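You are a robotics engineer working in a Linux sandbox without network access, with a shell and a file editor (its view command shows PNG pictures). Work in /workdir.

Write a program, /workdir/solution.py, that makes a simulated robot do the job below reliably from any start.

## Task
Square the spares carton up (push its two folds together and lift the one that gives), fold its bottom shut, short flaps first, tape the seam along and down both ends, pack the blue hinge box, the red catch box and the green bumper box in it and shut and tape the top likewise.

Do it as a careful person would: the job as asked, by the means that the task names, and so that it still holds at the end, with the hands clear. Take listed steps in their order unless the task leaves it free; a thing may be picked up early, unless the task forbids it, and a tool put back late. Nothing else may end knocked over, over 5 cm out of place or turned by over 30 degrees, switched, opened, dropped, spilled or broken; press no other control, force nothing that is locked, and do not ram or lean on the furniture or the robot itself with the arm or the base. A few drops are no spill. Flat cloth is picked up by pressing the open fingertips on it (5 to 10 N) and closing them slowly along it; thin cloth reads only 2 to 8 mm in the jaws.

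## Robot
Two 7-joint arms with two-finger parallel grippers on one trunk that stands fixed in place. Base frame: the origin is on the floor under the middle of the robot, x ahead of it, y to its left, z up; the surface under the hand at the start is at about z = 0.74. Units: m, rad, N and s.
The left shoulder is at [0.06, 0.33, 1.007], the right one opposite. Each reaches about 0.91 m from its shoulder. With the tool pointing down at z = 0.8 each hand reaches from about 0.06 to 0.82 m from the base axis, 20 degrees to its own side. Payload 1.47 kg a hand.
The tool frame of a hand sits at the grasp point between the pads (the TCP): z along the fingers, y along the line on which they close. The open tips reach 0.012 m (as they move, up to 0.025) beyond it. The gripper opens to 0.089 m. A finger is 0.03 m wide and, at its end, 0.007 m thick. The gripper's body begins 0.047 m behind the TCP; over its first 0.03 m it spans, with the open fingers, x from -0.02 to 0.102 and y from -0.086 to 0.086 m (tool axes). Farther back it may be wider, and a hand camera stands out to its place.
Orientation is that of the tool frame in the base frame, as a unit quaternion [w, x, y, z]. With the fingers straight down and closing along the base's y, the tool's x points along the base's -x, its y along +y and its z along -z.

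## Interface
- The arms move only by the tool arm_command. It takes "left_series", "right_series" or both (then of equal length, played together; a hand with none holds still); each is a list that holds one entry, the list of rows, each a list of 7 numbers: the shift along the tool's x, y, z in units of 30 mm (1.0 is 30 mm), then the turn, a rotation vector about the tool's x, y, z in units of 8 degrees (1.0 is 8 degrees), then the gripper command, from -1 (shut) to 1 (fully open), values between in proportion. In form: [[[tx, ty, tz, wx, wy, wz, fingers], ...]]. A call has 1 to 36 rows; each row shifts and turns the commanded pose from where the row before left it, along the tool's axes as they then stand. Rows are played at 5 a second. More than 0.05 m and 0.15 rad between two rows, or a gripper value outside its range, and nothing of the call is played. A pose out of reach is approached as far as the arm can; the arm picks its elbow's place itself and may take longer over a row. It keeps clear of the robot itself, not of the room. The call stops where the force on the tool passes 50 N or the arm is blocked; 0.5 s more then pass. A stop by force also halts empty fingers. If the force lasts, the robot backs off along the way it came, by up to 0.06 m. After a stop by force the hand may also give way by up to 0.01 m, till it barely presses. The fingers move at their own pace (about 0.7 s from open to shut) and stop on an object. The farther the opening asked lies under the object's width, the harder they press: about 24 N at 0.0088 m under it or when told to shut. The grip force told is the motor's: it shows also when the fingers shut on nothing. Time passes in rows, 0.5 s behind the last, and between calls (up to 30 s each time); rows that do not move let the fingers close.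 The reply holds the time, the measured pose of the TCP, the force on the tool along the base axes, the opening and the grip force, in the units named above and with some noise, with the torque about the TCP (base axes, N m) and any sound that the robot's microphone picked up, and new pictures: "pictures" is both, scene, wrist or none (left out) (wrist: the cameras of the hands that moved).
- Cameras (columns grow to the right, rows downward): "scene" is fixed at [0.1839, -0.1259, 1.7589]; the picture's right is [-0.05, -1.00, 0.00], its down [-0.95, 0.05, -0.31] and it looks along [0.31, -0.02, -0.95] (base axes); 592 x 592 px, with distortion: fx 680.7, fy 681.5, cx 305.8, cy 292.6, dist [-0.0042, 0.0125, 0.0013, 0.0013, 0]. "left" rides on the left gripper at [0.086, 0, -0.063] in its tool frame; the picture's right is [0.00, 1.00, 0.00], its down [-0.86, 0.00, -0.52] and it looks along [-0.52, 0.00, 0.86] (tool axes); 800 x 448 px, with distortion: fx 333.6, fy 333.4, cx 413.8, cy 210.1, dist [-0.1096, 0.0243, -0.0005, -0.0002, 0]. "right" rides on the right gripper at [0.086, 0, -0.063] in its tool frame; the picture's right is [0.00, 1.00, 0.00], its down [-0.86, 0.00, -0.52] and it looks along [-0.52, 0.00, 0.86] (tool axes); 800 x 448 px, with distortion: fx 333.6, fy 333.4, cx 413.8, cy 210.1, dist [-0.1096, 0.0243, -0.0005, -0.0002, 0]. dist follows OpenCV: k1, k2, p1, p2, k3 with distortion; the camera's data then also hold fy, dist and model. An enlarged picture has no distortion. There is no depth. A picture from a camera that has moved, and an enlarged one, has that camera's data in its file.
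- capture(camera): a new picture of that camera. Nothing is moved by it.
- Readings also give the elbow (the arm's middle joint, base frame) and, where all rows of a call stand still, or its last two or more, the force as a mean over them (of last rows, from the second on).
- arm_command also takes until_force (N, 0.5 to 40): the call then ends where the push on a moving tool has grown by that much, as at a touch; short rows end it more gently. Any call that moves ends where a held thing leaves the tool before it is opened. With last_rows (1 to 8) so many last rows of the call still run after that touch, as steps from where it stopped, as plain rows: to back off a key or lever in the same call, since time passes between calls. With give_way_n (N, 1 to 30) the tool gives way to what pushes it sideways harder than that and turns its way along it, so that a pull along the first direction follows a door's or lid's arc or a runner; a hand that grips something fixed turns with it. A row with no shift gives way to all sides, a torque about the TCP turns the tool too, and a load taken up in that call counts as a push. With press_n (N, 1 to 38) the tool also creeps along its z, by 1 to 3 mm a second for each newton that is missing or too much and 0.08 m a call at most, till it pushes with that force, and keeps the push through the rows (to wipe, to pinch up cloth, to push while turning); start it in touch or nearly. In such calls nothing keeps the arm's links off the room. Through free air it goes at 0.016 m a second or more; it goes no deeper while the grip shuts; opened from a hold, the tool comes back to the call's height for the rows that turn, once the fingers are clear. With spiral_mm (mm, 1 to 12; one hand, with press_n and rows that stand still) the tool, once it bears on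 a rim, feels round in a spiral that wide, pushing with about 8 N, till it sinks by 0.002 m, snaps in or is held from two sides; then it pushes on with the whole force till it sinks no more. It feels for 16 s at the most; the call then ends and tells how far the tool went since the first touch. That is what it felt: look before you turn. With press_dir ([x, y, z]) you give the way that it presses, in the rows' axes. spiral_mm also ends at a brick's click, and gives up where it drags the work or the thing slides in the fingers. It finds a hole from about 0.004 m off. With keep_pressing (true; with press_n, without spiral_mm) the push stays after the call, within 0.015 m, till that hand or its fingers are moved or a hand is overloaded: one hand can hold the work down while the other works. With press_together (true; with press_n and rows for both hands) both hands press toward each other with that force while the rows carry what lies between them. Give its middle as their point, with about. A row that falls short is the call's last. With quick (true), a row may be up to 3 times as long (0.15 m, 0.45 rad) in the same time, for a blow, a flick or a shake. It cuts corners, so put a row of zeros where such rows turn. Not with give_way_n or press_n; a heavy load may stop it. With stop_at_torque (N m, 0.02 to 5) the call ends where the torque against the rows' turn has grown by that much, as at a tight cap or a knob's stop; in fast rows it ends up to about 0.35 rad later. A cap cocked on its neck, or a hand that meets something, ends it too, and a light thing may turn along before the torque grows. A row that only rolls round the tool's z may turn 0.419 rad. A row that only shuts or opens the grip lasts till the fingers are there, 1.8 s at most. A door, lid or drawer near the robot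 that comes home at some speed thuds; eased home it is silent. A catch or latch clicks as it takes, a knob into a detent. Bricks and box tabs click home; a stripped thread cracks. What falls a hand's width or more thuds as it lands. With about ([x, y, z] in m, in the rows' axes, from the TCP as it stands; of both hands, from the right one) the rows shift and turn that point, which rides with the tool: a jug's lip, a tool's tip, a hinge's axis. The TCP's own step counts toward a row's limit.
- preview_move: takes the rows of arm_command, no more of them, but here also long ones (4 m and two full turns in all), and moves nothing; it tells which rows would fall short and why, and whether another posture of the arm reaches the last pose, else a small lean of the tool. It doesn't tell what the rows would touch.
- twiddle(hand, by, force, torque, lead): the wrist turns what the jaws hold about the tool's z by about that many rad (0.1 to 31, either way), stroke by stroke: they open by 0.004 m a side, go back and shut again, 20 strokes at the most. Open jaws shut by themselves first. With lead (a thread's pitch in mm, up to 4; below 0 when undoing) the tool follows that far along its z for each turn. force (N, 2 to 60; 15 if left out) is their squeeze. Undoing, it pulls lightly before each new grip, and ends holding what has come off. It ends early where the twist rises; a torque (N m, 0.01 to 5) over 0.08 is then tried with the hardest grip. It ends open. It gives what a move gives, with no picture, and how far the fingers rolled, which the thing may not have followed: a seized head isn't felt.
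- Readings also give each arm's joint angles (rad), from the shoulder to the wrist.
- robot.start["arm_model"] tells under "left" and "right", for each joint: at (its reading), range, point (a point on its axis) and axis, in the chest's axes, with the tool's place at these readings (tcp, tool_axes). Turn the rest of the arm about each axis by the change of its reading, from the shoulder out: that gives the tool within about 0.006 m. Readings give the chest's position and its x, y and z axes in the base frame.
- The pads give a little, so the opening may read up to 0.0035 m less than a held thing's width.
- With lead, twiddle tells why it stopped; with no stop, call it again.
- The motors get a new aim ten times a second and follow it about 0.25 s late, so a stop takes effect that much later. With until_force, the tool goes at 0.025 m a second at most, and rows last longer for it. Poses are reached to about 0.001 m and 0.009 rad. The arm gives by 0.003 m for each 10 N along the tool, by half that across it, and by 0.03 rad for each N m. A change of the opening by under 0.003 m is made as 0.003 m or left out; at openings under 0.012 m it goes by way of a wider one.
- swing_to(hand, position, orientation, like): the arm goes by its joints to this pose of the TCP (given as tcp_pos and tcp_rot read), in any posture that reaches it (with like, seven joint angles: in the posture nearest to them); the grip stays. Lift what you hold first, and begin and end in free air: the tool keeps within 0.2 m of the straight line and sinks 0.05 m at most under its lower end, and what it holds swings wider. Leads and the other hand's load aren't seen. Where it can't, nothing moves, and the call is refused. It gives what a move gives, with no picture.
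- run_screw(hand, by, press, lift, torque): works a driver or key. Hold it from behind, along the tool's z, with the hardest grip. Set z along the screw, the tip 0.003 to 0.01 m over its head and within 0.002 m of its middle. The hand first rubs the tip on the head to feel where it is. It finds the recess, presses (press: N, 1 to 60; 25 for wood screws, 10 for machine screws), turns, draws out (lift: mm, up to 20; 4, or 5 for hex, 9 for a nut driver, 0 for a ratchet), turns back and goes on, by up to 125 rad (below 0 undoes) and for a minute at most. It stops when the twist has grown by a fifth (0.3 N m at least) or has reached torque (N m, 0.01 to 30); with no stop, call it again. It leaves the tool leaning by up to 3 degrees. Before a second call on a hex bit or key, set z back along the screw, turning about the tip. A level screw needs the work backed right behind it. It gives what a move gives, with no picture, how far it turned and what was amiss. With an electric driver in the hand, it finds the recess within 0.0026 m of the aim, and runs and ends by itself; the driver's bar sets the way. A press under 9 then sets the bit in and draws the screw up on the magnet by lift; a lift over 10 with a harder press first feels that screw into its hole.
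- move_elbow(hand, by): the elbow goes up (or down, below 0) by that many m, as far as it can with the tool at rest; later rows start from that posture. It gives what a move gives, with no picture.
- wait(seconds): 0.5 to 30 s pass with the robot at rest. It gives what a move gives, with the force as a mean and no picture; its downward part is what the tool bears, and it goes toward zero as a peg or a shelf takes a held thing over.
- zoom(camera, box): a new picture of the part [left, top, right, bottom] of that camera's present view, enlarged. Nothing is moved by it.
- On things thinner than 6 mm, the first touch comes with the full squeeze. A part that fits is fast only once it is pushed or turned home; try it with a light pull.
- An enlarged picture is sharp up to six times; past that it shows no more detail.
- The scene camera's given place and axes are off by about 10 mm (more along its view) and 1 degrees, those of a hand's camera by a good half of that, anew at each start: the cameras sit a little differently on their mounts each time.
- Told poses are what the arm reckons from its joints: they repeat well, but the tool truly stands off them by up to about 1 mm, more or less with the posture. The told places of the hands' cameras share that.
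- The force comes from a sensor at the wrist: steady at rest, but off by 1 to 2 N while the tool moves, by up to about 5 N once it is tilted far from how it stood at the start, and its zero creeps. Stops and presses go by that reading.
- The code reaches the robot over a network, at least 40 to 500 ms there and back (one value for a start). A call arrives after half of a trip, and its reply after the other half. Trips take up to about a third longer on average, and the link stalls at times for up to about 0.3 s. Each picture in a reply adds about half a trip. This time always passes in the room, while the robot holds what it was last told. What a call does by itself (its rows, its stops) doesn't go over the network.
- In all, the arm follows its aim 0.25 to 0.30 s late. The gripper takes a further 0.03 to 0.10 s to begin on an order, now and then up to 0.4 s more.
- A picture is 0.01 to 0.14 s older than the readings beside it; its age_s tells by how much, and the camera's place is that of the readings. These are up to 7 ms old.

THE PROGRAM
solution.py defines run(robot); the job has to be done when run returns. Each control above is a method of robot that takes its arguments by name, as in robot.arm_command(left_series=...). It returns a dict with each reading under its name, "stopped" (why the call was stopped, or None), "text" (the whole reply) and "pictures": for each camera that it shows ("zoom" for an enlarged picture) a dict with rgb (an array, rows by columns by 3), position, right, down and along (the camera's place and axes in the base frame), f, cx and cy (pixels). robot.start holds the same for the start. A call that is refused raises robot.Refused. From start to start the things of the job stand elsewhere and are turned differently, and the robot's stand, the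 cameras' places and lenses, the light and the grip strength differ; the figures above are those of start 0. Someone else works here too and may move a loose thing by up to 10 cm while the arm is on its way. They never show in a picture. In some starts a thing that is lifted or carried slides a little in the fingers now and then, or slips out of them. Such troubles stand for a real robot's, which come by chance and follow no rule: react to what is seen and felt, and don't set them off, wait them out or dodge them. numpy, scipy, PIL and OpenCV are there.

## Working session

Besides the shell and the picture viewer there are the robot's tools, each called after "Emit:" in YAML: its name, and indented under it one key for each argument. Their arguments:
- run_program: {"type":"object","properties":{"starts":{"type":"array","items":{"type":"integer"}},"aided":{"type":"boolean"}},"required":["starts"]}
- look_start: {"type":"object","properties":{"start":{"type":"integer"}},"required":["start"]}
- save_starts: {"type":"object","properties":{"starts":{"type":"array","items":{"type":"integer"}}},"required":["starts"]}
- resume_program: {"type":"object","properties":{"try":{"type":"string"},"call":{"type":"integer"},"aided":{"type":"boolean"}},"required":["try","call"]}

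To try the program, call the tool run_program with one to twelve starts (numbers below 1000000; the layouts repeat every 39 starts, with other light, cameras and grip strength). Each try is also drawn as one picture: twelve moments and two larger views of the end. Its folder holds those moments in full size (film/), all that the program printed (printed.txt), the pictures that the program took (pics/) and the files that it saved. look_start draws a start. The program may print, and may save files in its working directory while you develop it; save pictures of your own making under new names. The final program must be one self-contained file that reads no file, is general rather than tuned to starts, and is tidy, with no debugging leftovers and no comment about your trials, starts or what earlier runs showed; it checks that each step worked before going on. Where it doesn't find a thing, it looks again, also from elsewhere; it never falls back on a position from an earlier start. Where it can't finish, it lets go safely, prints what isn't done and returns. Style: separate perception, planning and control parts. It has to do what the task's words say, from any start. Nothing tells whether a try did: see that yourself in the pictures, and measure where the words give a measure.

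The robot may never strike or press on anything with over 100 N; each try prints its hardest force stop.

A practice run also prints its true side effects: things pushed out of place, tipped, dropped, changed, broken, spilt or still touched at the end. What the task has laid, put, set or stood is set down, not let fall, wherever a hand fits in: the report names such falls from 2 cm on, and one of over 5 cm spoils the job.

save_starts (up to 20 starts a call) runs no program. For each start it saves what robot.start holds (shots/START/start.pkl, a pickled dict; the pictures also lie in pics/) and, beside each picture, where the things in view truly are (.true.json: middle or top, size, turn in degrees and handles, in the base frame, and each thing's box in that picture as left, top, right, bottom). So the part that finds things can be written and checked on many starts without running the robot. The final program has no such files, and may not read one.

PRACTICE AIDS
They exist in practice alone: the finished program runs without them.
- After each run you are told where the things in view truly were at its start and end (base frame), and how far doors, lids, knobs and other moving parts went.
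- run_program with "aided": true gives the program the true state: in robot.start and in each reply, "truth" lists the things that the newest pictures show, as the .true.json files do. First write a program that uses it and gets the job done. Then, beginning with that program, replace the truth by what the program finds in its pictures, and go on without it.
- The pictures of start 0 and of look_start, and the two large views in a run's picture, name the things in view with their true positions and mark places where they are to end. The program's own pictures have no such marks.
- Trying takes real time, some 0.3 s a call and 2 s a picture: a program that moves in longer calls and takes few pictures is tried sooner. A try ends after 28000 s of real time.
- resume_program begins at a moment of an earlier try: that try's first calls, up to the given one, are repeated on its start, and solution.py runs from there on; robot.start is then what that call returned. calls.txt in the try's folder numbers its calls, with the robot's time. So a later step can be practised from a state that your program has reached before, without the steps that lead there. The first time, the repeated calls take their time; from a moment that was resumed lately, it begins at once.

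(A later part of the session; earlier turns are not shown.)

```bash
cd /workdir; cat prog/p0_base.py; cat prog/p3_control.py
```

```text
"""Squares a flat carton up, shuts and tapes its bottom, packs three boxes and shuts and tapes its top.

The parts of this file: geometry and the shapes of things, perception (the two hand cameras),
planning (poses and paths), control (the arms), and the job itself.
"""
import math
import re
from dataclasses import dataclass, field, replace
from math import cos, pi, radians as rad, sin

import cv2
import numpy as np
from scipy.spatial.transform import Rotation


class Failure(Exception):
    """A step could not be done."""


# ======================================================================================
# Geometry
# ======================================================================================

X, Y, Z = np.eye(3)
HANDS = ("left", "right")
SIDE = {"left": -1, "right": 1}  # the end or side of the carton at which each hand works
TABLE = 0.74


def norm(v):
    return float(np.linalg.norm(v))


def unit(v):
    return np.asarray(v, float) / norm(v)


def level(heading):
    """The horizontal unit vector with this heading."""
    return np.array([cos(heading), sin(heading), 0.0])


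def on_table(xy, height=0.0):
    return np.array([xy[0], xy[1], TABLE + height])


def wrap(angle, period=2 * pi):
    return (angle + period / 2) % period - period / 2


def rotation(vector):
    return cv2.Rodrigues(np.asarray(vector, float))[0]


def rotation_vector(matrix):
    return Rotation.from_matrix(matrix).as_rotvec()


def frame(z, x):
    """Axes with this z, and with x as near as can be to the one given."""
    z = unit(z)
    x = unit(x - z * (x @ z))
    return np.column_stack([x, np.cross(z, x), z])


def leaning(ahead, lean, camera=None):
    """Axes of a hand that points down, its tips leading toward `ahead`; the camera trails unless told."""
    return frame(ahead * sin(lean) - Z * cos(lean), -ahead if camera is None else camera)


@dataclass(frozen=True)
class Pose:
    """Place and axes of a TCP, and the opening of the jaws (None: as they are)."""
    p: np.ndarray
    R: np.ndarray
    gap: float = None

    def moved(self, shift):
        return replace(self, p=self.p + shift)

    def backed(self, distance):
        return self.moved(-self.R[:, 2] * distance)

    def at_height(self, z):
        return self.moved(Z * (z - self.p[2]))

    def opened(self, gap):
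        return replace(self, gap=gap)


# ======================================================================================
# Shapes of the hand and of the things
# ======================================================================================

OPEN, SHUT = 0.0887, 0.0
FINGER_HALF_WIDTH = 0.0155
FINGER_THICKNESS = 0.0075
CAMERA_PLACE = np.array([0.086, 0.0, -0.063])
CAMERA_PITCH = rad(31)


def tip_reach(gap):
    """How far the fingertips stand beyond the TCP; they swing on links as the jaws open."""
    return math.sqrt(0.055 ** 2 - (gap / 2 - 0.0082) ** 2) - 0.030


def fingertips_at(point, axes, gap, x=0.0, y=0.0):
    """The pose that puts the spot (x, y) of the plane of the fingertips at `point`."""
    return Pose(point - axes @ [x, y, tip_reach(gap)], axes, gap)


@dataclass(frozen=True)
class Block:
    """A cuboid: its middle, its axes as columns and its half sizes."""
    middle: np.ndarray
    axes: np.ndarray
    half: np.ndarray


CARD = 0.0035
LENGTH, WIDTH = 0.200, 0.140  # inside the carton
LONG_WALL, SHORT_WALL = 0.101, 0.094  # heights, from crease to crease
FLAP = 0.071
FLAP_INSET = 0.004
LYING, BOTTOM_UP, UPRIGHT = "lying", "bottom up", "upright"
LONG_FLAPS, SHORT_FLAPS = [0, 2], [1, 3]  # among the flaps of the upper (or far) end


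@dataclass(frozen=True)
class Carton:
    """The carton. `xy` is its axis when it stands, and the middle of its lowest wall when it lies.

    `corner` is the angle at its folds (near 0: flat). `flaps` holds the angles (0: open, pi/2: shut)
    of the four flaps at its upper end, or the end left of `heading` when it lies, then of the other four.
    """
    stance: str
    xy: np.ndarray
    heading: float
    corner: float = pi / 2
    flaps: np.ndarray = field(default_factory=lambda: np.zeros(8))

    @property
    def along(self):
        return level(self.heading)

    @property
    def across(self):
        return level(self.heading + pi / 2)

    @property
    def middle(self):
        if self.stance == LYING:
            slant = self.along * cos(self.corner) + Z * sin(self.corner)
            return on_table(self.xy, CARD) + slant * WIDTH / 2
        return on_table(self.xy, LONG_WALL / 2 + (FLAP if self.stance == BOTTOM_UP else CARD / 2))

    @property
    def top(self):
        """The middle of the upper face of the standing carton, once that is shut."""
        return self.middle + Z * (LONG_WALL + CARD) / 2

    def parameters(self):
        return np.r_[self.xy, self.heading, self.corner, self.flaps]

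    def with_parameters(self, v):
        return replace(self, xy=v[:2], heading=v[2], corner=v[3], flaps=v[4:])

    def blocks(self):
        along, middle = self.along, self.middle
        inward, axis = (Z, self.across) if self.stance == LYING else (self.across, Z)
        slant = along * cos(self.corner) + inward * sin(self.corner)
        end_normal = along * sin(self.corner) - inward * cos(self.corner)
        walls = ((-slant * WIDTH / 2, along, -inward, LENGTH, LONG_WALL),
                 (along * LENGTH / 2, slant, end_normal, WIDTH, SHORT_WALL),
                 (slant * WIDTH / 2, along, inward, LENGTH, LONG_WALL),
                 (-along * LENGTH / 2, slant, -end_normal, WIDTH, SHORT_WALL))
        blocks = []
        for i, (offset, run, outward, length, height) in enumerate(walls):
            wall = middle + offset + outward * CARD / 2
            blocks.append(Block(wall, np.column_stack([run, outward, axis]), np.array([length, CARD, height]) / 2))
            for end, angle in ((axis, self.flaps[i]), (-axis, self.flaps[4 + i])):
                way, face = end * cos(angle) - outward * sin(angle), outward * cos(angle) + end * sin(angle)
                blocks.append(Block(wall + end * height / 2 + way * FLAP / 2, np.column_stack([run, face, way]),
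                                    np.array([length - 2 * FLAP_INSET, CARD, FLAP]) / 2))
        return blocks


BOX_SIZES = {"blue": (0.095, 0.052, 0.036), "red": (0.075, 0.048, 0.038), "green": (0.060, 0.040, 0.028)}


@dataclass(frozen=True)
class Box:
    """A box on the table; `size` is its length (along `heading`), width and height as it lies."""
    colour: str
    xy: np.ndarray
    heading: float
    size: tuple

    def parameters(self):
        return np.r_[self.xy, self.heading]

    def with_parameters(self, v):
        return replace(self, xy=v[:2], heading=v[2])

    def blocks(self):
        return [Block(on_table(self.xy, self.size[2] / 2), rotation(Z * self.heading), np.array(self.size) / 2)]


# The tape gun's own axes: x from the handle to the nose, z along the roller, origin in its middle.
GUN_HALF_THICKNESS = 0.029
GUN_ROLLER = np.array([0.1415, -0.0505, 0.0])
GUN_GRIP = np.array([-0.058, -0.017, 0.003])
GUN_HANDLE_WIDTH = 0.022
ROLLER_RADIUS = 0.012


@dataclass(frozen=True)
class Gun:
    """The tape gun as it lies on its side."""
    xy: np.ndarray
    heading: float


# ======================================================================================
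# Control
# ======================================================================================

ROW_SECONDS, ROW_SHIFT, ROW_TURN, MOST_ROWS = 0.2, 0.03, rad(8), 36


class Arms:
    """Moves the two hands along paths given in the base frame, and keeps the latest readings."""

    def __init__(self, robot):
        self.robot = robot
        self.readings = {}
        self.sounds = []
        self._note(robot.start)
        self.models = {hand: ArmModel(robot.start, hand) for hand in HANDS}
        self.aim = {hand: self.pose(hand).opened(min(self.gap(hand), OPEN)) for hand in HANDS}

    # ---- readings

    def _note(self, reply):
        self.readings.update(reply)
        self.sounds += [sound.strip() for sound in (reply.get("heard") or "").split(",") if sound]
        return reply

    def pose(self, hand):
        w, x, y, z = self.readings[hand + "_tcp_rot"]
        return Pose(np.array(self.readings[hand + "_tcp_pos"]), Rotation.from_quat([x, y, z, w]).as_matrix())

    def force(self, hand):
        return np.array(self.readings[hand + "_ft_force"])

    def gap(self, hand):
        return self.readings[hand + "_finger_gap"]

    def joints(self, hand):
        return np.array(self.readings[hand + "_joint angles"])

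    def heard(self, sound):
        """How often this sound has been heard so far."""
        return self.sounds.count(sound)

    def picture(self, hand):
        return self._note(self.robot.capture(camera=hand))["pictures"][hand]

    def wait(self, seconds):
        self._note(self.robot.wait(seconds=seconds))

    # ---- motion

    def settle(self, *hands):
        """Takes the measured poses as the commanded ones: for hands that rest in free air."""
        for hand in hands:
            self.aim[hand] = self.pose(hand).opened(self.aim[hand].gap)

    def _rows(self, hand, poses):
        rows = []
        for pose in poses:
            last = self.aim[hand]
            self.aim[hand] = pose = pose.opened(last.gap if pose.gap is None else pose.gap)
            shift = last.R.T @ (pose.p - last.p) / ROW_SHIFT
            turn = rotation_vector(last.R.T @ pose.R) / ROW_TURN
            rows.append([*shift.tolist(), *turn.tolist(), float(np.clip(2 * pose.gap / OPEN - 1, -1, 1))])
        return rows

    def _play(self, paths, **options):
        """Plays one pose a row. Returns None, or why it ended early: "touch", "reach" or "blocked"."""
        row, count = 0, len(next(iter(paths.values())))
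        while row < count:
            series = {hand + "_series": [self._rows(hand, path[row:row + MOST_ROWS])] for hand, path in paths.items()}
            reply = self._note(self.robot.arm_command(pictures="none", **series, **options))
            stopped = reply["stopped"]
            if not stopped and "out of reach" not in reply["text"]:
                row += MOST_ROWS
                continue
            self.settle(*paths)
            if not stopped:
                return "reach"
            if "left the tool" not in stopped:
                return "touch" if "as much as was asked" in stopped else "blocked"
            # This is also told when fingers merely cease to press on something; loads are checked by the gap.
            row += max(int(re.search(r"row (\d+)", stopped).group(1)) - 1, 0)
        return None

    def attempt(self, paths, speed=0.15, spin=0.6, hold=2, **options):
        """Goes through each hand's waypoints, the hands in step. Returns None, or why it ended early."""
        paths = {hand: path if isinstance(path, list) else [path] for hand, path in paths.items()}
        rows = {hand: [] for hand in paths}
        here = {hand: self.aim[hand] for hand in paths}
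        for i in range(max(map(len, paths.values()))):
            there = {hand: path[min(i, len(path) - 1)] for hand, path in paths.items()}
            turns = {hand: rotation_vector(here[hand].R.T @ there[hand].R) for hand in paths}
            seconds = max(max(norm(there[hand].p - here[hand].p) / speed, norm(turns[hand]) / spin) for hand in paths)
            steps = max(1, math.ceil(seconds / ROW_SECONDS))
            for hand in paths:
                a, b = here[hand], there[hand]
                rows[hand] += [Pose(a.p + (b.p - a.p) * s, a.R @ rotation(turns[hand] * s), b.gap)
                               for s in np.arange(1, steps + 1) / steps]
            here = there
        return self._play({hand: path + path[-1:] * hold for hand, path in rows.items()}, **options)

    def move(self, paths, **options):
        """As `attempt`, for paths that have to be followed to their end."""
        why = self.attempt(paths, **options)
        if why:
            raise Failure(f"the {' and '.join(paths)} hand stopped short ({why})")

    def touch(self, hand, goal, force=3.0, speed=0.025):
        """Goes toward `goal` until the hand meets something. Tells whether it did."""
        why = self.attempt({hand: goal}, speed=speed, hold=0, until_force=force)
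        if why == "reach":
            raise Failure(f"the {hand} hand cannot reach far enough")
        return why is not None

    def set_gap(self, hand, gap):
        self._play({hand: [self.aim[hand].opened(gap)] * 3})

    def travel(self, goals):
        """Goes straight through free air, each wrist turning the way round that its joints allow."""
        paths = {hand: self.models[hand].transit(self.joints(hand), self.aim[hand], goal)
                 for hand, goal in goals.items()}
        count = max(map(len, paths.values()))
        why = self._play({hand: path + path[-1:] * (count + 2 - len(path)) for hand, path in paths.items()})
        if why == "blocked":
            raise Failure("a hand met something on its way")
        for hand, goal in goals.items():
            if why:
                self.swing(hand, goal)
            self.settle(hand)

    def swing(self, hand, goal):
        """Goes to `goal` by the joints, into the arm's usual posture."""
        x, y, z, w = Rotation.from_matrix(goal.R).as_quat().tolist()
        like, _ = self.models[hand].posture(goal)
        try:
            self._note(self.robot.swing_to(hand=hand, position=goal.p.tolist(), orientation=[w, x, y, z],
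                                           like=like.tolist()))
        except self.robot.Refused as refusal:
            raise Failure(f"the {hand} arm finds no way: {refusal}") from None
        self.settle(hand)
        self.move({hand: goal})
        self.settle(hand)
```

```bash
cd /workdir; cat src/xlib.py src/xkin.py; cat exp/gun.py exp/cart.py; cat tools/b.sh tools/s.sh
```

```text
import math, pickle, os, json
import numpy as np
import cv2
from scipy.spatial.transform import Rotation as Rot

def unit(v):
    v=np.asarray(v,float); return v/np.linalg.norm(v)
def rot(axis,ang): return Rot.from_rotvec(unit(axis)*ang).as_matrix()
X,Y,Z=np.eye(3)
rad=math.radians
def frame(z,x=None,y=None):
    z=unit(z)
    if x is not None:
        x=np.asarray(x,float); x=unit(x-z*(x@z)); y=np.cross(z,x)
    else:
        y=np.asarray(y,float); y=unit(y-z*(y@z)); x=np.cross(y,z)
    return np.column_stack([x,y,z])
DOWN=frame(-Z,x=-X)
def qmat(q): return Rot.from_quat([q[1],q[2],q[3],q[0]]).as_matrix()
def mquat(R):
    q=Rot.from_matrix(R).as_quat(); return [float(q[3]),float(q[0]),float(q[1]),float(q[2])]
def rv(R): return Rot.from_matrix(R).as_rotvec()
def gcmd(gap): return float(np.clip(gap/0.0887*2-1,-1,1))
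class Bot:
    def __init__(s,robot):
        s.r=robot; s.strict=True; s.again=True; s.f=open('log.txt','w'); s.n=0; s.hist=[]
        s.last=dict(robot.start); s.T={}
        s.cmd={h:s.meas(h) for h in ('left','right')}
        s.grip={h:(gcmd(s.last[h+'_finger_gap']) if s.last[h+'_gripper_force']<5 else -1.) for h in ('left','right')}
        s.take(robot.start,0)
        s.scene=robot.start['pictures'].get('scene') or s.cap('scene')['pictures']['scene']
    def log(s,*a):
        print(*a,file=s.f,flush=True)
    def take(s,r,inc=1):
        s.n+=inc
        s.last.update(r)
        for t in r.get('truth') or []: s.T[t['name']]=t
        s.hist.append({k:v for k,v in r.items() if k!='pictures'})
        return r
    def save(s): pickle.dump(s.hist,open('hist.pkl','wb'))
    def meas(s,h): return np.array(s.last[h+'_tcp_pos']),qmat(s.last[h+'_tcp_rot'])
    def call(s,name,**k): return s.take(getattr(s.r,name)(**k))
    def st(s,tag='',hands=('left','right'),pos=False):
        o=f"[{s.n}] {tag}"
        for h in hands:
            p,R=s.meas(h); e=(p-s.cmd[h][0])*1000
            F=np.array(s.last[h+'_ft_force'])
            if getattr(s,'B',None) is not None: F=s.B.T@F; e=s.B.T@e
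            o+=f" |{h[0]}"+(f" p{np.round(p,4).tolist()}" if pos else '')+(" e%.0f,%.0f,%.0f"%tuple(e) if abs(e).max()>1.5 else '')+" F %.1f,%.1f,%.1f"%tuple(F)
            if s.last[h+'_gripper_force']>3: o+=" g%.1f"%(s.last[h+'_finger_gap']*1000)
        s.log(o)
    def play(s,left=None,right=None,**k):
        """left/right: lists of (p,R,grip) one per row"""
        P={h:v for h,v in (('left',left),('right',right)) if v is not None}
        n=max(len(v) for v in P.values())
        for h in P: P[h]=list(P[h])+[P[h][-1]]*(n-len(P[h]))
        pics=k.pop('pictures','none')
        for i in range(0,n,36):
            a={}
            for h,v in P.items():
                p,R=s.cmd[h]; rows=[]
                for (q,S,g) in v[i:i+36]:
                    g=s.grip[h] if g is None else g
                    rows.append([*map(float,R.T@(q-p)/0.03),*map(float,rv(R.T@S)/rad(8)),float(g)])
                    p,R=q,S; s.grip[h]=g
                a[h+'_series']=[rows]; s.cmd[h]=(p,R)
            r=s.call('arm_command',pictures=pics if i+36>=n else 'none',**a,**k)
            odd=[l for l in r['text'].split('\n') if not l.startswith(('left_','right_','chest','clock','left joints','right joints'))]
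            if odd: s.log('   !!',' '.join(odd).replace('approached as far as the arm can','').replace('the force on the tool changed by as much as was asked','touch').split('; the commanded')[0][:200])
            short=any('out of reach' in l for l in odd)
            if short and s.strict: s.st('short'); s.save(); raise SystemExit
            if r['stopped'] or short or 'press_n' in k or 'give_way_n' in k:
                for h in P: s.cmd[h]=s.meas(h)
            if r['stopped'] and 'left the tool' in r['stopped'] and s.again:
                import re; j=int(re.search(r'row (\d+)',r['stopped']).group(1)); return s.play(**{h:v[i+j-1:] for h,v in P.items()},pictures=pics,**k)
            if r['stopped'] or short: break
        return r
    def seg(s,a,b,n,g=None):
        w=rv(a[1].T@b[1])
        return [(a[0]+(b[0]-a[0])*i/n,a[1]@Rot.from_rotvec(w*i/n).as_matrix(),g) for i in range(1,n+1)]
    def go(s,left=None,right=None,v=0.2,w=0.6,hold=0,**k):
        """left/right: (p,R[,grip]) or list of them (same count)"""
        P={h:([t] if isinstance(t,tuple) else t) for h,t in (('left',left),('right',right)) if t is not None}
        out={h:[] for h in P}; cur={h:s.cmd[h] for h in P}
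        for i in range(max(len(t) for t in P.values())):
            n=1; tg={}
            for h in P:
                t=P[h][min(i,len(P[h])-1)]
                p=cur[h][0] if t[0] is None else np.asarray(t[0],float); R=cur[h][1] if t[1] is None else t[1]
                tg[h]=(p,R,t[2] if len(t)>2 else None)
                n=max(n,math.ceil(np.linalg.norm(p-cur[h][0])/(v*.2)-1e-6),math.ceil(np.linalg.norm(rv(cur[h][1].T@R))/(w*.2)-1e-6))
            for h in P:
                out[h]+=s.seg(cur[h],tg[h],n,tg[h][2]); cur[h]=tg[h][:2]
        for h in P: out[h]+=[out[h][-1]]*hold
        return s.play(**out,**k)
    def setgrip(s,left=None,right=None,**k):
        return s.play(**{h:[(*s.cmd[h],g)] for h,g in (('left',left),('right',right)) if g is not None},**k)
    def swing(s,h,p,R,like=None):
        k={} if like is None else {'like':[float(x) for x in like]}
        r=s.call('swing_to',hand=h,position=[float(x) for x in p],orientation=mquat(R),**k)
        s.cmd[h]=(np.array(p,float),R) if not r['stopped'] else s.meas(h)
        return r
    def cap(s,c): return s.call('capture',camera=c)
    def zoom_at(s,p,half,c='scene'):
        cam=s.scene
        d=np.asarray(p)-cam['position']; z=d@cam['along']
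        u=cam['cx']+cam['f']*(d@cam['right'])/z; v=cam['cy']+cam['f']*(d@cam['down'])/z; k=half*cam['f']/z
        u=np.clip(u,k,592-k); v=np.clip(v,k,592-k)
        return s.call('zoom',camera=c,box=[int(u-k),int(v-k),int(u+k),int(v+k)])
def look_pose(cam_pos,target,up):
    """tool pose whose camera stands at cam_pos and looks at target; up = picture's up"""
    al=unit(np.asarray(target,float)-cam_pos); dn=-np.asarray(up,float); dn=unit(dn-al*(dn@al)); ri=np.cross(dn,al)
    C=np.column_stack([[0,1,0],unit([-0.857,0,-0.515]),unit([-0.515,0,0.857])])
    R=np.column_stack([ri,dn,al])@C.T
    return np.asarray(cam_pos,float)-R@np.array([0.086,0,-0.063]),R

# ---- kinematics
_P=np.array([[0,0,0],[0,0,0],[0,0,.293],[.0525,0,.293],[-.025,0,.6355],[-.025,0,.6355],[-.101,0,.7325]])
_TCP=np.array([-.101,0,.8823]); _R0=np.diag([-1.,-1,1])
LO=np.array([-3.054,-2.024,-3.054,-0.052,-3.054,-1.658,-3.054]); HI=np.array([3.054,2.059,3.054,3.159,3.054,3.106,3.054])
SH={'left':np.array([.06,.33,1.007]),'right':np.array([.06,-.33,1.007])}
def fk(h,q):
    sg=-1 if h=='left' else 1
    R=np.eye(3); o=SH[h].copy(); prev=np.zeros(3); pts=np.empty((7,3)); ax=np.empty((7,3))
    for i in range(7):
        o=o+R@(_P[i]-prev); prev=_P[i]; pts[i]=o
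        if i%2==0:
            c,s=math.cos(q[i]),sg*math.sin(q[i]); ax[i]=sg*R[:,2]; R=R@np.array([[c,-s,0],[s,c,0],[0,0,1]])
        else:
            c,s=math.cos(q[i]),math.sin(q[i]); ax[i]=R[:,1]; R=R@np.array([[c,0,s],[0,1,0],[-s,0,c]])
    return o+R@(_TCP-prev),R@_R0,pts,ax
def logR(R):
    v=np.array([R[2,1]-R[1,2],R[0,2]-R[2,0],R[1,0]-R[0,1]])*.5; s=math.sqrt(v@v); c=(R[0,0]+R[1,1]+R[2,2]-1)/2
    if s<1e-6: return v if c>0 else rv(R)
    return v*(math.atan2(s,c)/s)
def ik(h,p,R,q0,it=60,up=0.0):
    q=np.array(q0,float)
    for k in range(it):
        t,S,pts,ax=fk(h,q)
        e=np.r_[p-t,0.3*logR(R@S.T)]
        n=math.sqrt(e@e)
        if n<2e-4 and (not up or k>it*0.7): return q,n
        J=np.vstack([np.cross(ax,t-pts).T,0.3*ax.T])
        Ji=J.T@np.linalg.inv(J@J.T+1e-4*np.eye(6))
        dq=Ji@(e*min(1,0.1/n))
        if up and k<it*0.7:
            g=np.zeros(7); g[:3]=np.cross(ax[:3],pts[3]-pts[:3])[:,2]*up
            g+=-2*np.maximum(0,q-(HI-.4))+2*np.maximum(0,LO+.4-q)
            dq+=(np.eye(7)-Ji@J)@g*0.5
        q=np.clip(q+dq*min(1,0.4/max(1e-9,abs(dq).max())),LO,HI)
    return q,n
def best_ik(h,p,R,tries=12,seed=0):
    rs=np.random.RandomState(seed); out=[]
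    for i in range(tries):
        q0=np.array([0,.3,0,1.6,0,1.2,0])+rs.uniform(-1,1,7)*[1,.6,1,.5,2.5,1,2.8]
        q,n=ik(h,p,R,q0,80,up=1.0)
        if n<1e-3:
            pts=fk(h,q)[2]; out.append((min(0.5,np.minimum(q-LO,HI-q).min())+pts[3,2]-0.02*abs(q[[0,2,4]]).sum(),q))
    return max(out,key=lambda t:t[0])[1] if out else None
def sw(b,h,p,R):
    p=np.asarray(p,float); q=best_ik(h,p,R)
    try: b.swing(h,p,R,q)
    except b.r.Refused as e: b.log('REFUSED',e)
def angles(b):
    o=''
    for t in b.last.get('truth') or []:
        n=t['name'].replace('spares carton','').strip()
        if 'now' in t: o+=f" {''.join(w[:2] if i==0 else w[0] for i,w in enumerate(n.split()))}={t['now']:.0f}"
        elif n=='': o+=f" C{t['centre']} y{t['yaw']} t{t['tilt']}"
    b.log('      ',o)
def snap(b,c,half=0.25):
    b.zoom_at(c,half); angles(b)
def lean(d,t):
    """tool pointing down, camera on the side -d, tip leading towards d by tilt t"""
    return frame(-Z*math.cos(t)+d*math.sin(t),x=-d)
def travel(b,lift=0.0,**T):
    k={a:T.pop(a) for a in list(T) if a not in ('left','right')}
    P={}
    for h,t in T.items():
        q0=np.array(b.last[h+'_joint angles']); p1=np.asarray(t[0],float); R1=t[1]; g=t[2] if len(t)>2 else None
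        best=None
        for d5 in (0,1.5,-1.5):
          for q7 in (-2,0,2):
            s=q0.copy(); s[6]=q7; s[4]=np.clip(s[4]+d5,-3,3)
            q,n=ik(h,p1,R1,s,50,up=1.0)
            c=n*1e3+np.abs(q-q0)@[1,1,1,1,.7,.5,.2]-5*min(0.3,np.minimum(q-LO,HI-q).min())
            if best is None or c<best[0]: best=(c,q,n)
        if best[2]>1e-3: b.log('no ik',h,best[2])
        P[h]=(q0,best[1],b.cmd[h][0],p1,R1,g)
    n=2
    while True:
        out={}; ok=True
        for h,(q0,q1,p0,p1,R1,g) in P.items():
            rows=[]; pp,RR=b.cmd[h]
            for i in range(1,n+1):
                s=i/n; R=fk(h,q0+(q1-q0)*s)[1] if i<n else R1
                p=p0+(p1-p0)*s+Z*lift*math.sin(math.pi*s)
                if np.linalg.norm(p-pp)>0.045 or np.linalg.norm(logR(RR.T@R))>0.14: ok=False
                rows.append((p,R,g)); pp,RR=p,R
            out[h]=rows
        if ok: break
        n=int(n*1.15)+1
    return b.play(**out,**k)
def main(robot):
    b=Bot(robot)
    try: go(b)
    except SystemExit:
        try: b.cap('scene')
        except Exception: pass
    b.save()
run=main
ROLLER=np.array([0.1415,-0.0505,0]); GRIP=np.array([-0.056,-0.017,0.004])
def gun_axes(d,phi):
    u=-Z*math.cos(phi)-d*math.sin(phi); v=-d*math.cos(phi)+Z*math.sin(phi); return np.c_[u,v,np.cross(u,v)]
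def gun_tool(roller,G,beta):
    beta=rad(beta)
    return roller+G@(GRIP-ROLLER),frame(-G[:,2]*math.cos(beta)+G[:,0]*math.sin(beta),x=G[:,0])
def gunlog(b):
    t=b.T['red tape gun']; p,R=b.meas('right'); b.log('gun',t['centre'],t['yaw'],t['tilt'],t.get('handles'),np.round(R.T@(np.array(t['centre'])-p),4),np.round(R.T@(np.array(t['handles'][0])-p),4),b.last['right_moment'])
def inhand(b):
    """tool pose in the gun's frame, from the truth (roll about the handle taken as nil)"""
    t=b.T['red tape gun']; p,R=b.meas('right'); c=R.T@(np.array(t['centre'])-p); h=R.T@(np.array(t['handles'][0])-p)
    R0=gun_tool(ROLLER,np.eye(3),38)[1]; v=R0.T@Y; u=c-h; u=unit(u-v*(u@v)); G=np.c_[u,v,np.cross(u,v)]
    b.log('beta %.1f'%math.degrees(math.asin(G[2,0])),np.round(-G.T@c,4))
    return -G.T@c,G.T
def gun_at(H,roller,G): return roller+G@(H[0]-ROLLER),G@H[1]
def tipd(gap):
    s=np.clip((gap/2+0.0268-0.035)/0.055,-1,1); return 0.012+0.055*math.sqrt(1-s*s)-0.042
def truth_carton(b):
    """centre of the tube, axes (ex, ey, en) from the listed pivots"""
    T={t['name'].replace('spares carton','').strip():t for t in b.last['truth']}
    o={}
    for k in ('front','back','left','right'):
        for e in ('top','bottom'):
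            t=T.get(f'{k} {e} flap')
            if t: o[k[0]+e[0]]=np.array(t['pivot'])
    return o
def plog(b):
    b.log('      ',{k:np.round(v,3).tolist() for k,v in truth_carton(b).items()})
def clamp(c,ex,theta,side,half,beta=35,gap=0.06):
    """hand pressing the end wall at c+side*ex*half"""
    ey=np.cross(Z,ex); n=Z*math.cos(theta)+ey*math.sin(theta); be=rad(beta)
    R=frame(-side*ex*math.cos(be)-n*math.sin(be),x=-n)
    return (c+side*ex*half-R@np.array([-0.015,0,tipd(gap)]),R,gcmd(gap))
def on_flap(hinge,out,ang,r,R,gap=0.0,t=0.00175):
    """fingertips on a flap's outer face; ang 0 = standing up, 90 = shut"""
    a=rad(ang); along=Z*math.cos(a)-out*math.sin(a); n=out*math.cos(a)+Z*math.sin(a)
    s=0.015*abs(n@R[:,0])+(0.007+gap/2)*abs(n@R[:,1])
    return (hinge+along*r+n*(t+s)-R[:,2]*tipd(gap),R,gcmd(gap))
def two(b,L,**k): return b.go(left=[l[0] for l in L],right=[l[1] for l in L],**k)
#!/bin/bash
cd /workdir; cat src/xlib.py src/xkin.py "$@" > solution.py; python3 -m py_compile solution.py && echo built
#!/bin/bash
# short log + montage of last N pictures
d=$(ls -dt /workdir/runs/*/ | head -1); cd $d; echo $d
sed -E 's/, /,/g; s/ (riw|baw|ritf|letf|frtf|batf)=[-0-9]+//g' log.txt | cut -c1-${W:-260}; tail -5 printed.txt | cut -c1-300
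python3 /workdir/tools/m.py ${2:-3} ${3:-500} $(ls pics/*.png | tail -${1:-3})
```

```bash
cd /workdir; for f in exp/e4.py exp/e5.py exp/e6.py exp/e7.py exp/e10.py; do echo "#### $f"; cat $f; done; cat tools/rect.py tools/m.py
```

```text
#### exp/e4.py
def go(b):
    b.B=np.eye(3)
    d=-np.array([0.974,-0.225,0]); c0=np.array([0.53,-0.122,0.7495+0.012])
    T=lambda x,z,phi:gun_tool(c0+d*x+Z*z,gun_axes(d,rad(phi)),38)
    b.go(left=[([0.48,-0.065,0.9],None),([0.45,0.25,0.95],None)])
    for phi,x0 in ((45,-0.02),(65,-0.04)):
        b.log('phi',phi)
        b.go(right=T(x0,0.015,phi),hold=1)
        for z in (0,-0.003,-0.006,-0.010):
            b.go(right=T(x0,z,phi),v=.03,hold=3); b.st(z,['right'])
        for x in (0.01,0.03,0.05):
            b.go(right=T(x0+x,z,phi),v=.03,hold=3); b.st(x,['right'])
        b.go(right=T(x0+x,0.015,phi),v=.03,hold=3); b.st('up',['right'])
        b.go(right=T(x0+x,0.045,phi),v=.03,hold=3); b.st('on',['right'])
        snap(b,c0+Z*.03,.16)
#### exp/e5.py
def go(b):
    b.B=np.eye(3)
    p,R=b.cmd['left']; q,S=b.cmd['right']; ex=rot(Z,rad(-78))@X
    b.go(left=[(p-ex*.06,None),(p-ex*.06+Z*.1,None)],right=(q+Z*.1,None),v=.1,hold=2)
    snap(b,[.59,-.1,.8]); plog(b)
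    P=truth_carton(b); t=b.T['spares carton']; ex=rot(Z,rad(t['yaw']))@X; a=rad(b.T['spares carton left wall']['now'])
    c=np.array(t['centre'])+ex*.07*math.cos(a)+Z*.0717; b.log(c)
    both=lambda c,ex,th,half:dict(left=clamp(c,ex,rad(th),-1,half),right=clamp(c,ex,rad(th),1,half))
    travel(b,**both(c+Z*.05,ex,-45,.135))
    b.go(**both(c,ex,-45,.125)); b.go(**both(c,ex,-45,.097),v=.03,hold=2); b.st('clamped')
    snap(b,c)
    c1=np.array([.44,-.18,.74+.16]); y0=t['yaw']; y1=-110
    L=[both(c+Z*.085,ex,-45,.097)]
    for i in range(1,13):
        s=i/12; L.append(both((c+Z*.085)*(1-s)+c1*s,rot(Z,rad(y0+(y1-y0)*s))@X,-45+90*s,.097))
    b.go(left=[l['left'] for l in L],right=[l['right'] for l in L],v=.1,hold=2); b.st('turned'); snap(b,c1); plog(b)
    ex=rot(Z,rad(y1))@X; c1[2]=.74+.122
    b.go(**both(c1,ex,45,.097),v=.05,hold=2); b.st('down')
    b.go(**both(c1,ex,45,.13),v=.05,hold=2); b.st('free'); snap(b,c1); plog(b)
#### exp/e6.py
def go(b):
    b.B=np.eye(3)
    c=np.array([.4405,-.175,.9115]); ex=rot(Z,rad(-111.2))@X; en=np.cross(Z,ex)
    def off(P,d): return [(p+v,R,g) for (p,R,g),v in zip(P,d)]
    b.go(left=(b.cmd['left'][0]+Z*.09,None),right=(b.cmd['right'][0]+Z*.09,None))
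    G=lambda a,r=.052,t=35:[on_flap(c+s*en*.07175+s*ex*.015*math.sin(rad(a))**2,s*en,a,r,lean(-s*ex,rad(t))) for s in (-1,1)]
    P=G(0); two(b,[off(P,(-en*.025+Z*.05,en*.025+Z*.05)),off(P,(-en*.025,en*.025))],hold=2)
    for A in ((0,10,20),(30,),(40,),(50,60),(70,80),(90,),(96,)):
        r=two(b,[G(a,.052 if a<65 else .045) for a in A],v=.04,hold=2,until_force=20); b.st(A); snap(b,c)
        if r['stopped']: break
    two(b,[G(a) for a in range(A[-1],-1,-15)],v=.06,hold=2); b.st(); snap(b,c); plog(b)
#### exp/e7.py
def go(b):
    b.B=np.eye(3)
    c=np.array([.4415,-.1765,.9137]); d=rot(Z,rad(-131))@X; en=np.cross(Z,d)
    T=lambda s,z,phi:gun_tool(c+d*s+Z*z,gun_axes(d,rad(phi)),38)
    b.go(right=T(-.135,-.045,0),hold=1)
    m=-en*math.cos(rad(30))-d*math.sin(rad(30)); R=lean(-m,rad(35))
    H=lambda z,g:(c+d*.04+Z*(z+.008)-m*.012-R[:,2]*tipd(g),R,gcmd(g))
    travel(b,left=H(.08,.088))
    b.go(left=[H(.05,.088),H(.01,.088),H(-.002,.088),H(-.006,.088)],v=.05,hold=2); b.B=np.c_[d,en,Z]; b.st('hold'); snap(b,c)
    for s in (-.12,-.116,-.113,-.110):
        b.go(right=T(s,-.045,0),v=.03,hold=3); b.st(s)
    for z in (-.035,-.025,-.015,-.005):
        b.go(right=T(s,z,0),v=.03,hold=3); b.st(z)
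    for a in (30,60,90):
        b.go(right=T(-.1-.009*math.cos(rad(a)),-.002+.009*math.sin(rad(a)),0),v=.03,hold=3); b.st(a)
    for s in (-.09,-.07,-.05):
        b.go(right=T(s,.007,0),v=.03,hold=3); b.st(s)
    snap(b,c); b.cap('left')
#### exp/e10.py
def go(b):
    c=np.array([.441,-.176,.9137]); d=rot(Z,rad(-129.5))@X; en=np.cross(Z,d); b.B=np.c_[d,en,Z]
    b.grip['right']=-1.
    H=inhand(b); plog(b)
    T=lambda s,z,phi,w=0:gun_at(H,c+d*s+Z*z+en*w,gun_axes(d,rad(phi)))
    def st(t):
        b.st(t)
        if b.last['right_finger_gap']<.01: raise SystemExit
    b.go(right=[T(-.125,-.045,0),T(-.125,-.075,0)],v=.05)
    for s in (-.112,-.108,-.106):
        b.go(right=T(s,-.075,0),v=.03,hold=2); st(s)
    for z in (-.065,-.055,-.045,-.035,-.025,-.015,-.005):
        b.go(right=T(-.106,z,0),v=.03,hold=2); st(z)
    b.go(right=[T(-.125,0,0),T(-.125,.065,5),T(-.092,.065,10)],v=.08,hold=2); st('up')
    for z in (.012,.006):
        b.go(right=T(-.092,z,10),v=.04,hold=2); st(z); angles(b)
    for s,phi in ((-.05,20),(0,35),(.05,50),(.094,58)):
        b.go(right=T(s,.006,phi),v=.04,w=.3,hold=2); st(s)
    b.go(right=[T(.105,.018,58),T(.125,.012,58),T(.128,-.008,58)],v=.04,w=.3,hold=2); st('out')
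    for s in (.116,.112,.108):
        b.go(right=T(s,-.008,58),v=.03,hold=2); st(s)
    for z in (-.018,-.028,-.038,-.048,-.058):
        b.go(right=T(.108,z,58),v=.03,hold=2); st(z)
    b.go(right=[T(.125,-.05,58),T(.135,-.04,30)],v=.05,w=.4,hold=2); st('tilt')
    for s in (.128,.124,.120,.116):
        b.go(right=T(s,-.04,30),v=.03,hold=2); st(s)
    b.go(right=T(.16,-.02,30),v=.05,hold=2); st('off')
    snap(b,c,.2)
import pickle,numpy as np,cv2,json,glob,sys
def proj(c,P):
    d=P-np.array(c['position']); z=d@np.array(c['along']); x=d@np.array(c['right'])/z; y=d@np.array(c['down'])/z
    k1,k2,p1,p2,k3=c.get('dist',[0]*5); r=x*x+y*y; s=1+k1*r+k2*r*r+k3*r**3
    u=c['cx']+c['f']*(x*s+2*p1*x*y+p2*(r+2*x*x)); v=c['cy']+c.get('fy',c['f'])*(y*s+p1*(r+2*y*y)+2*p2*x*y)
    bad=(z<.02)|(r>2.5); u[bad]=-1; return u,v
S=250
if __name__=='__main__':
  ims=[]
  for i in range(39):
    st=pickle.load(open(f'shots/{i}/start.pkl','rb'))
    u,v=np.meshgrid(np.arange(375),np.arange(260)); P=np.dstack([1.16-v/S,.7-u/S,0*u+.74])
    o=np.zeros((260,375,3),'u1')
    for n in ('left','right','scene'):
        c=st['pictures'][n]; a,b=proj(c,P); w=cv2.remap(c['rgb'][...,::-1].copy(),a.astype('f4'),b.astype('f4'),1); m=w.sum(2)>0; o[m]=w[m]
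    for x in (.3,.5,.7,.9): cv2.line(o,(0,int((1.16-x)*S)),(375,int((1.16-x)*S)),(255,255,0),1)
    for y in (-.6,-.3,0,.3,.6): cv2.line(o,(int((.7-y)*S),0),(int((.7-y)*S),260),(255,255,0),1)
    cv2.putText(o,str(i),(4,22),0,.8,(0,255,255),2); ims.append(o)
  ims.append(o*0)
  cv2.imwrite('out/m.png',np.vstack([np.hstack(ims[i*4:i*4+4]) for i in range(5)]))
  cv2.imwrite('out/m2.png',np.vstack([np.hstack(ims[i*4:i*4+4]) for i in range(5,10)]))
  print({k:(v if k!='rgb' else v.shape) for k,v in st['pictures']['left'].items()}); print([k for k in st])
import sys,glob
from PIL import Image,ImageDraw
# montage: m.py cols width files...
cols=int(sys.argv[1]); w=int(sys.argv[2]); fs=sys.argv[3:]
ims=[Image.open(f).convert('RGB') for f in fs]
ims=[i.resize((w,int(i.height*w/i.width)),Image.LANCZOS) for i in ims]
rows=[ims[i:i+cols] for i in range(0,len(ims),cols)]
H=sum(max(i.height for i in r) for r in rows)
W=Image.new('RGB',(w*cols,H)); y=0; d=ImageDraw.Draw(W); k=0
for r in rows:
    for j,i in enumerate(r):
        W.paste(i,(j*w,y)); d.text((j*w+3,y+2),fs[k].split('/')[-1][:-4],fill=(255,255,0),stroke_width=1,stroke_fill=(0,0,0)); k+=1
    y+=max(i.height for i in r)
W.save('/workdir/out/m.png')
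```

```bash
cd /workdir; python3 - <<'E'
import pickle,json,numpy as np
s=pickle.load(open('shots/0/start.pkl','rb'))
print(s.keys())
print(json.dumps(s['arm_model'],default=lambda x:np.asarray(x).tolist())[:2500])
import glob
print(glob.glob('shots/0/pics/*'))
t=json.load(open(glob.glob('shots/0/pics/*scene.true.json')[0]))
print(json.dumps(t)[:4500])
E
cat exp/e2.py | head -60
```

```text
dict_keys(['stopped', 'text', 'clock', 'left_tcp_pos', 'left_tcp_rot', 'left_ft_force', 'left_moment', 'left_finger_gap', 'left_gripper_force', 'left_joint angles', 'left_elbow', 'right_tcp_pos', 'right_tcp_rot', 'right_ft_force', 'right_moment', 'right_finger_gap', 'right_gripper_force', 'right_joint angles', 'right_elbow', 'chest position', 'chest axes', 'pictures', 'arm_model'])
{"left": {"at": [0.69412, -0.23719, -0.03194, 1.95948, -0.00768, 1.42, -2.47749], "range": [[-3.05433, 3.05433], [-2.02458, 2.05949], [-3.05433, 3.05433], [-0.05236, 3.15905], [-3.05433, 3.05433], [-1.65806, 3.10669], [-3.05433, 3.05433]], "point": [[0.06, 0.33, 0.0], [0.06, 0.33, 0.0], [0.0071, 0.3741, 0.2848], [0.0473, 0.3427, 0.2971], [0.3235, 0.1272, 0.322], [0.3235, 0.1272, 0.322], [0.3833, 0.0804, 0.225]], "axis": [[0.0, 0.0, -1.0], [0.6397, 0.7686, 0.0], [0.1806, -0.1503, -0.972], [0.6155, 0.7881, -0.0075], [-0.7784, 0.6094, 0.1509], [0.6165, 0.7874, 0.0002], [0.0004, -0.0005, 1.0]], "slides": [false, false, false, false, false, false, false], "tcp": [0.3832, 0.0805, 0.0752], "tool_axes": [[-1.0, 0.0001, 0.0004], [0.0001, 1.0, 0.0005], [-0.0004, 0.0005, -1.0]]}, "right": {"at": [1.36083, -0.6161, -0.7765, 2.11359, -0.41783, 1.5029, -2.42653], "range": [[-3.05433, 3.05433], [-2.02458, 2.05949], [-3.05433, 3.05433], [-0.05236, 3.15905], [-3.05433, 3.05433], [-1.65806, 3.10669], [-3.05433, 3.05433]],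 "point": [[0.06, -0.33, 0.0], [0.06, -0.33, 0.0], [0.0247, -0.4956, 0.2391], [0.0671, -0.4734, 0.2608], [0.3493, -0.2698, 0.3079], [0.3493, -0.2698, 0.3079], [0.4066, -0.22, 0.2109]], "axis": [[0.0, 0.0, 1.0], [-0.978, 0.2085, 0.0], [-0.1205, -0.5652, 0.8161], [-0.5784, 0.7081, 0.405], [0.753, 0.6544, -0.0686], [-0.6559, 0.7548, 0.0003], [-0.0007, -0.0003, -1.0]], "slides": [false, false, false, false, false, false, false], "tcp": [0.4065, -0.22, 0.0611], "tool_axes": [[-1.0, -0.0003, 0.0007], [-0.0003, 1.0, -0.0003], [-0.0007, -0.0003, -1.0]]}}
['shots/0/pics/000_scene.png', 'shots/0/pics/000_left.json', 'shots/0/pics/000_left.png', 'shots/0/pics/000_scene.json', 'shots/0/pics/000_scene.true.json', 'shots/0/pics/000_right.true.json', 'shots/0/pics/000_right.png', 'shots/0/pics/000_left.true.json', 'shots/0/pics/000_right.json']
{"time_s": 0.0, "things": [{"name": "blue hinge box", "centre": [0.481, 0.006, 0.758], "size": [0.095, 0.052, 0.036], "yaw": -152.0, "tilt": 0, "foot_top_z": [0.74, 0.776], "box": [173, 264, 233, 337]}, {"name": "spares carton inside", "top": [0.468, -0.13, 0.813], "size": [0.188, 0.128], "yaw": 161.0}, {"name": "red catch box", "centre": [0.578, 0.165, 0.759], "size": [0.075, 0.048, 0.038], "yaw": 147.0, "tilt": 0, "foot_top_z": [0.74, 0.778], "box": [88, 216, 131, 257]}, {"name": "green bumper box", "centre": [0.65, -0.047, 0.754], "size": [0.06, 0.04, 0.028], "yaw": 19.0, "tilt": 0, "foot_top_z": [0.74, 0.768], "box": [217, 178, 254, 224]}, {"name": "spares carton left top flap", "centre": [0.456, -0.26, 0.748], "handles": [[0.447, -0.286, 0.748]], "moves": "turns", "axis": [0.95, -0.32, -0.03], "pivot": [0.467, -0.226, 0.748], "now": 0.0, "shut_open": [90.0, 0.0], "box": [342, 284, 405, 357]}, {"name": "spares carton front top flap", "centre":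 [0.426, -0.254, 0.742], "handles": [[0.417, -0.28, 0.742]], "moves": "turns", "axis": [-0.95, 0.32, 0.0], "pivot": [0.437, -0.22, 0.742], "now": 0.0, "shut_open": [90.0, 0.0], "box": [344, 283, 407, 361]}, {"name": "spares carton left wall", "centre": [0.482, -0.182, 0.748], "moves": "turns", "axis": [0.32, 0.95, 0.0], "pivot": [0.416, -0.16, 0.749], "now": 2.0, "shut_open": [90.0, 0.0], "box": [281, 267, 358, 346]}, {"name": "spares carton back top flap", "centre": [0.293, -0.209, 0.751], "handles": [[0.285, -0.235, 0.751]], "moves": "turns", "axis": [0.95, -0.32, 0.0], "pivot": [0.305, -0.175, 0.751], "now": 0.0, "shut_open": [90.0, 0.0], "box": [308, 349, 387, 489]}, {"name": "spares carton back wall", "centre": [0.321, -0.127, 0.751], "moves": "turns", "axis": [0.32, 0.95, 0.0], "pivot": [0.227, -0.095, 0.749], "now": 178.0, "shut_open": [90.0, 0.0], "box": [240, 328, 344, 477]}, {"name": "spares carton left bottom flap", "centre": [0.509, -0.104, 0.748], "handles": [[0.496, -0.071, 0.749]], "moves": "turns", "axis": [-0.95, 0.32, 0.03], "pivot": [0.497, -0.138, 0.748], "now": 0.0, "shut_open": [90.0, 0.0], "box": [239, 239, 302, 328]}, {"name": "spares carton back bottom flap", "centre": [0.349, -0.046, 0.751], "handles": [[0.327, -0.009, 0.751]], "moves": "turns", "axis": [-0.95, 0.32, 0.0], "pivot": [0.338, -0.079, 0.751], "now": 0.0, "shut_open": [90.0, 0.0], "box": [195, 318, 279, 455]}, {"name": "spares carton front bottom flap", "centre": [0.481, -0.091, 0.742], "handles": [[0.521, -0.075, 0.742]], "moves": "turns", "axis": [0.95, -0.32, 0.0], "pivot": [0.47, -0.125, 0.742], "now": 0.0, "shut_open": [90.0, 0.0], "box": [236, 239, 281, 330]}]}
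def go(b):
    c=b.T['spares carton']; ex=rot(Z,rad(c['yaw']))@X; ey=np.cross(Z,ex); o=np.array(c['centre']); o[2]=0.74
    g=gcmd(0.05); tip=0.0232
    def pose(d,x,z,t=0):   # the fingers' tip edge on side d stands at x,z
        R=lean(d,t); return (o+ex*x+Z*z-R@np.array([-0.015,0,tip]),R,g)
    def tipz(h):
        p,R=b.meas(h); return round((p+R@np.array([-0.015,0,tip]))[2]*1000-740,1),round(math.degrees(math.acos(-R[2,2])),1)
    L=lambda x,z,t=0:pose(ex,x,z,t); Rr=lambda x,z,t=0:pose(-ex,x,z,t)
    b.B=np.c_[ex,ey,Z]; travel(b,left=L(-0.12,0.15),right=Rr(0.26,0.15))
    b.go(left=L(-0.12,0.01),right=Rr(0.26,0.01),hold=2)
    for tl,zl,tr,zr in ((4,.004,8,.0075),(4,.004,8,.006),(4,.005,8,.009)):
        tl,tr=rad(tl),rad(tr); b.log('--',zl,zr)
        b.go(left=L(-0.115,zl+.003,tl),right=Rr(0.255,zr+.003,tr),hold=1)
        b.go(left=L(-0.102,zl,tl),right=Rr(0.242,zr,tr),v=.05,hold=1)
        for d in (0.002,0.006,0.010,0.014,0.018,0.022):
            b.go(left=L(-0.1+d,zl,tl),right=Rr(0.24-d,zr,tr),v=.02,hold=3); b.st((d,tipz('left'),tipz('right')))
            if d>0.005 and b.last['right_ft_force'][1]>-4: break
        snap(b,o+ex*.07)
        if b.T['spares carton left wall']['now']>5: break
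        b.go(left=L(-0.115,zl,tl),right=Rr(0.255,zr,tr),v=.05)
```

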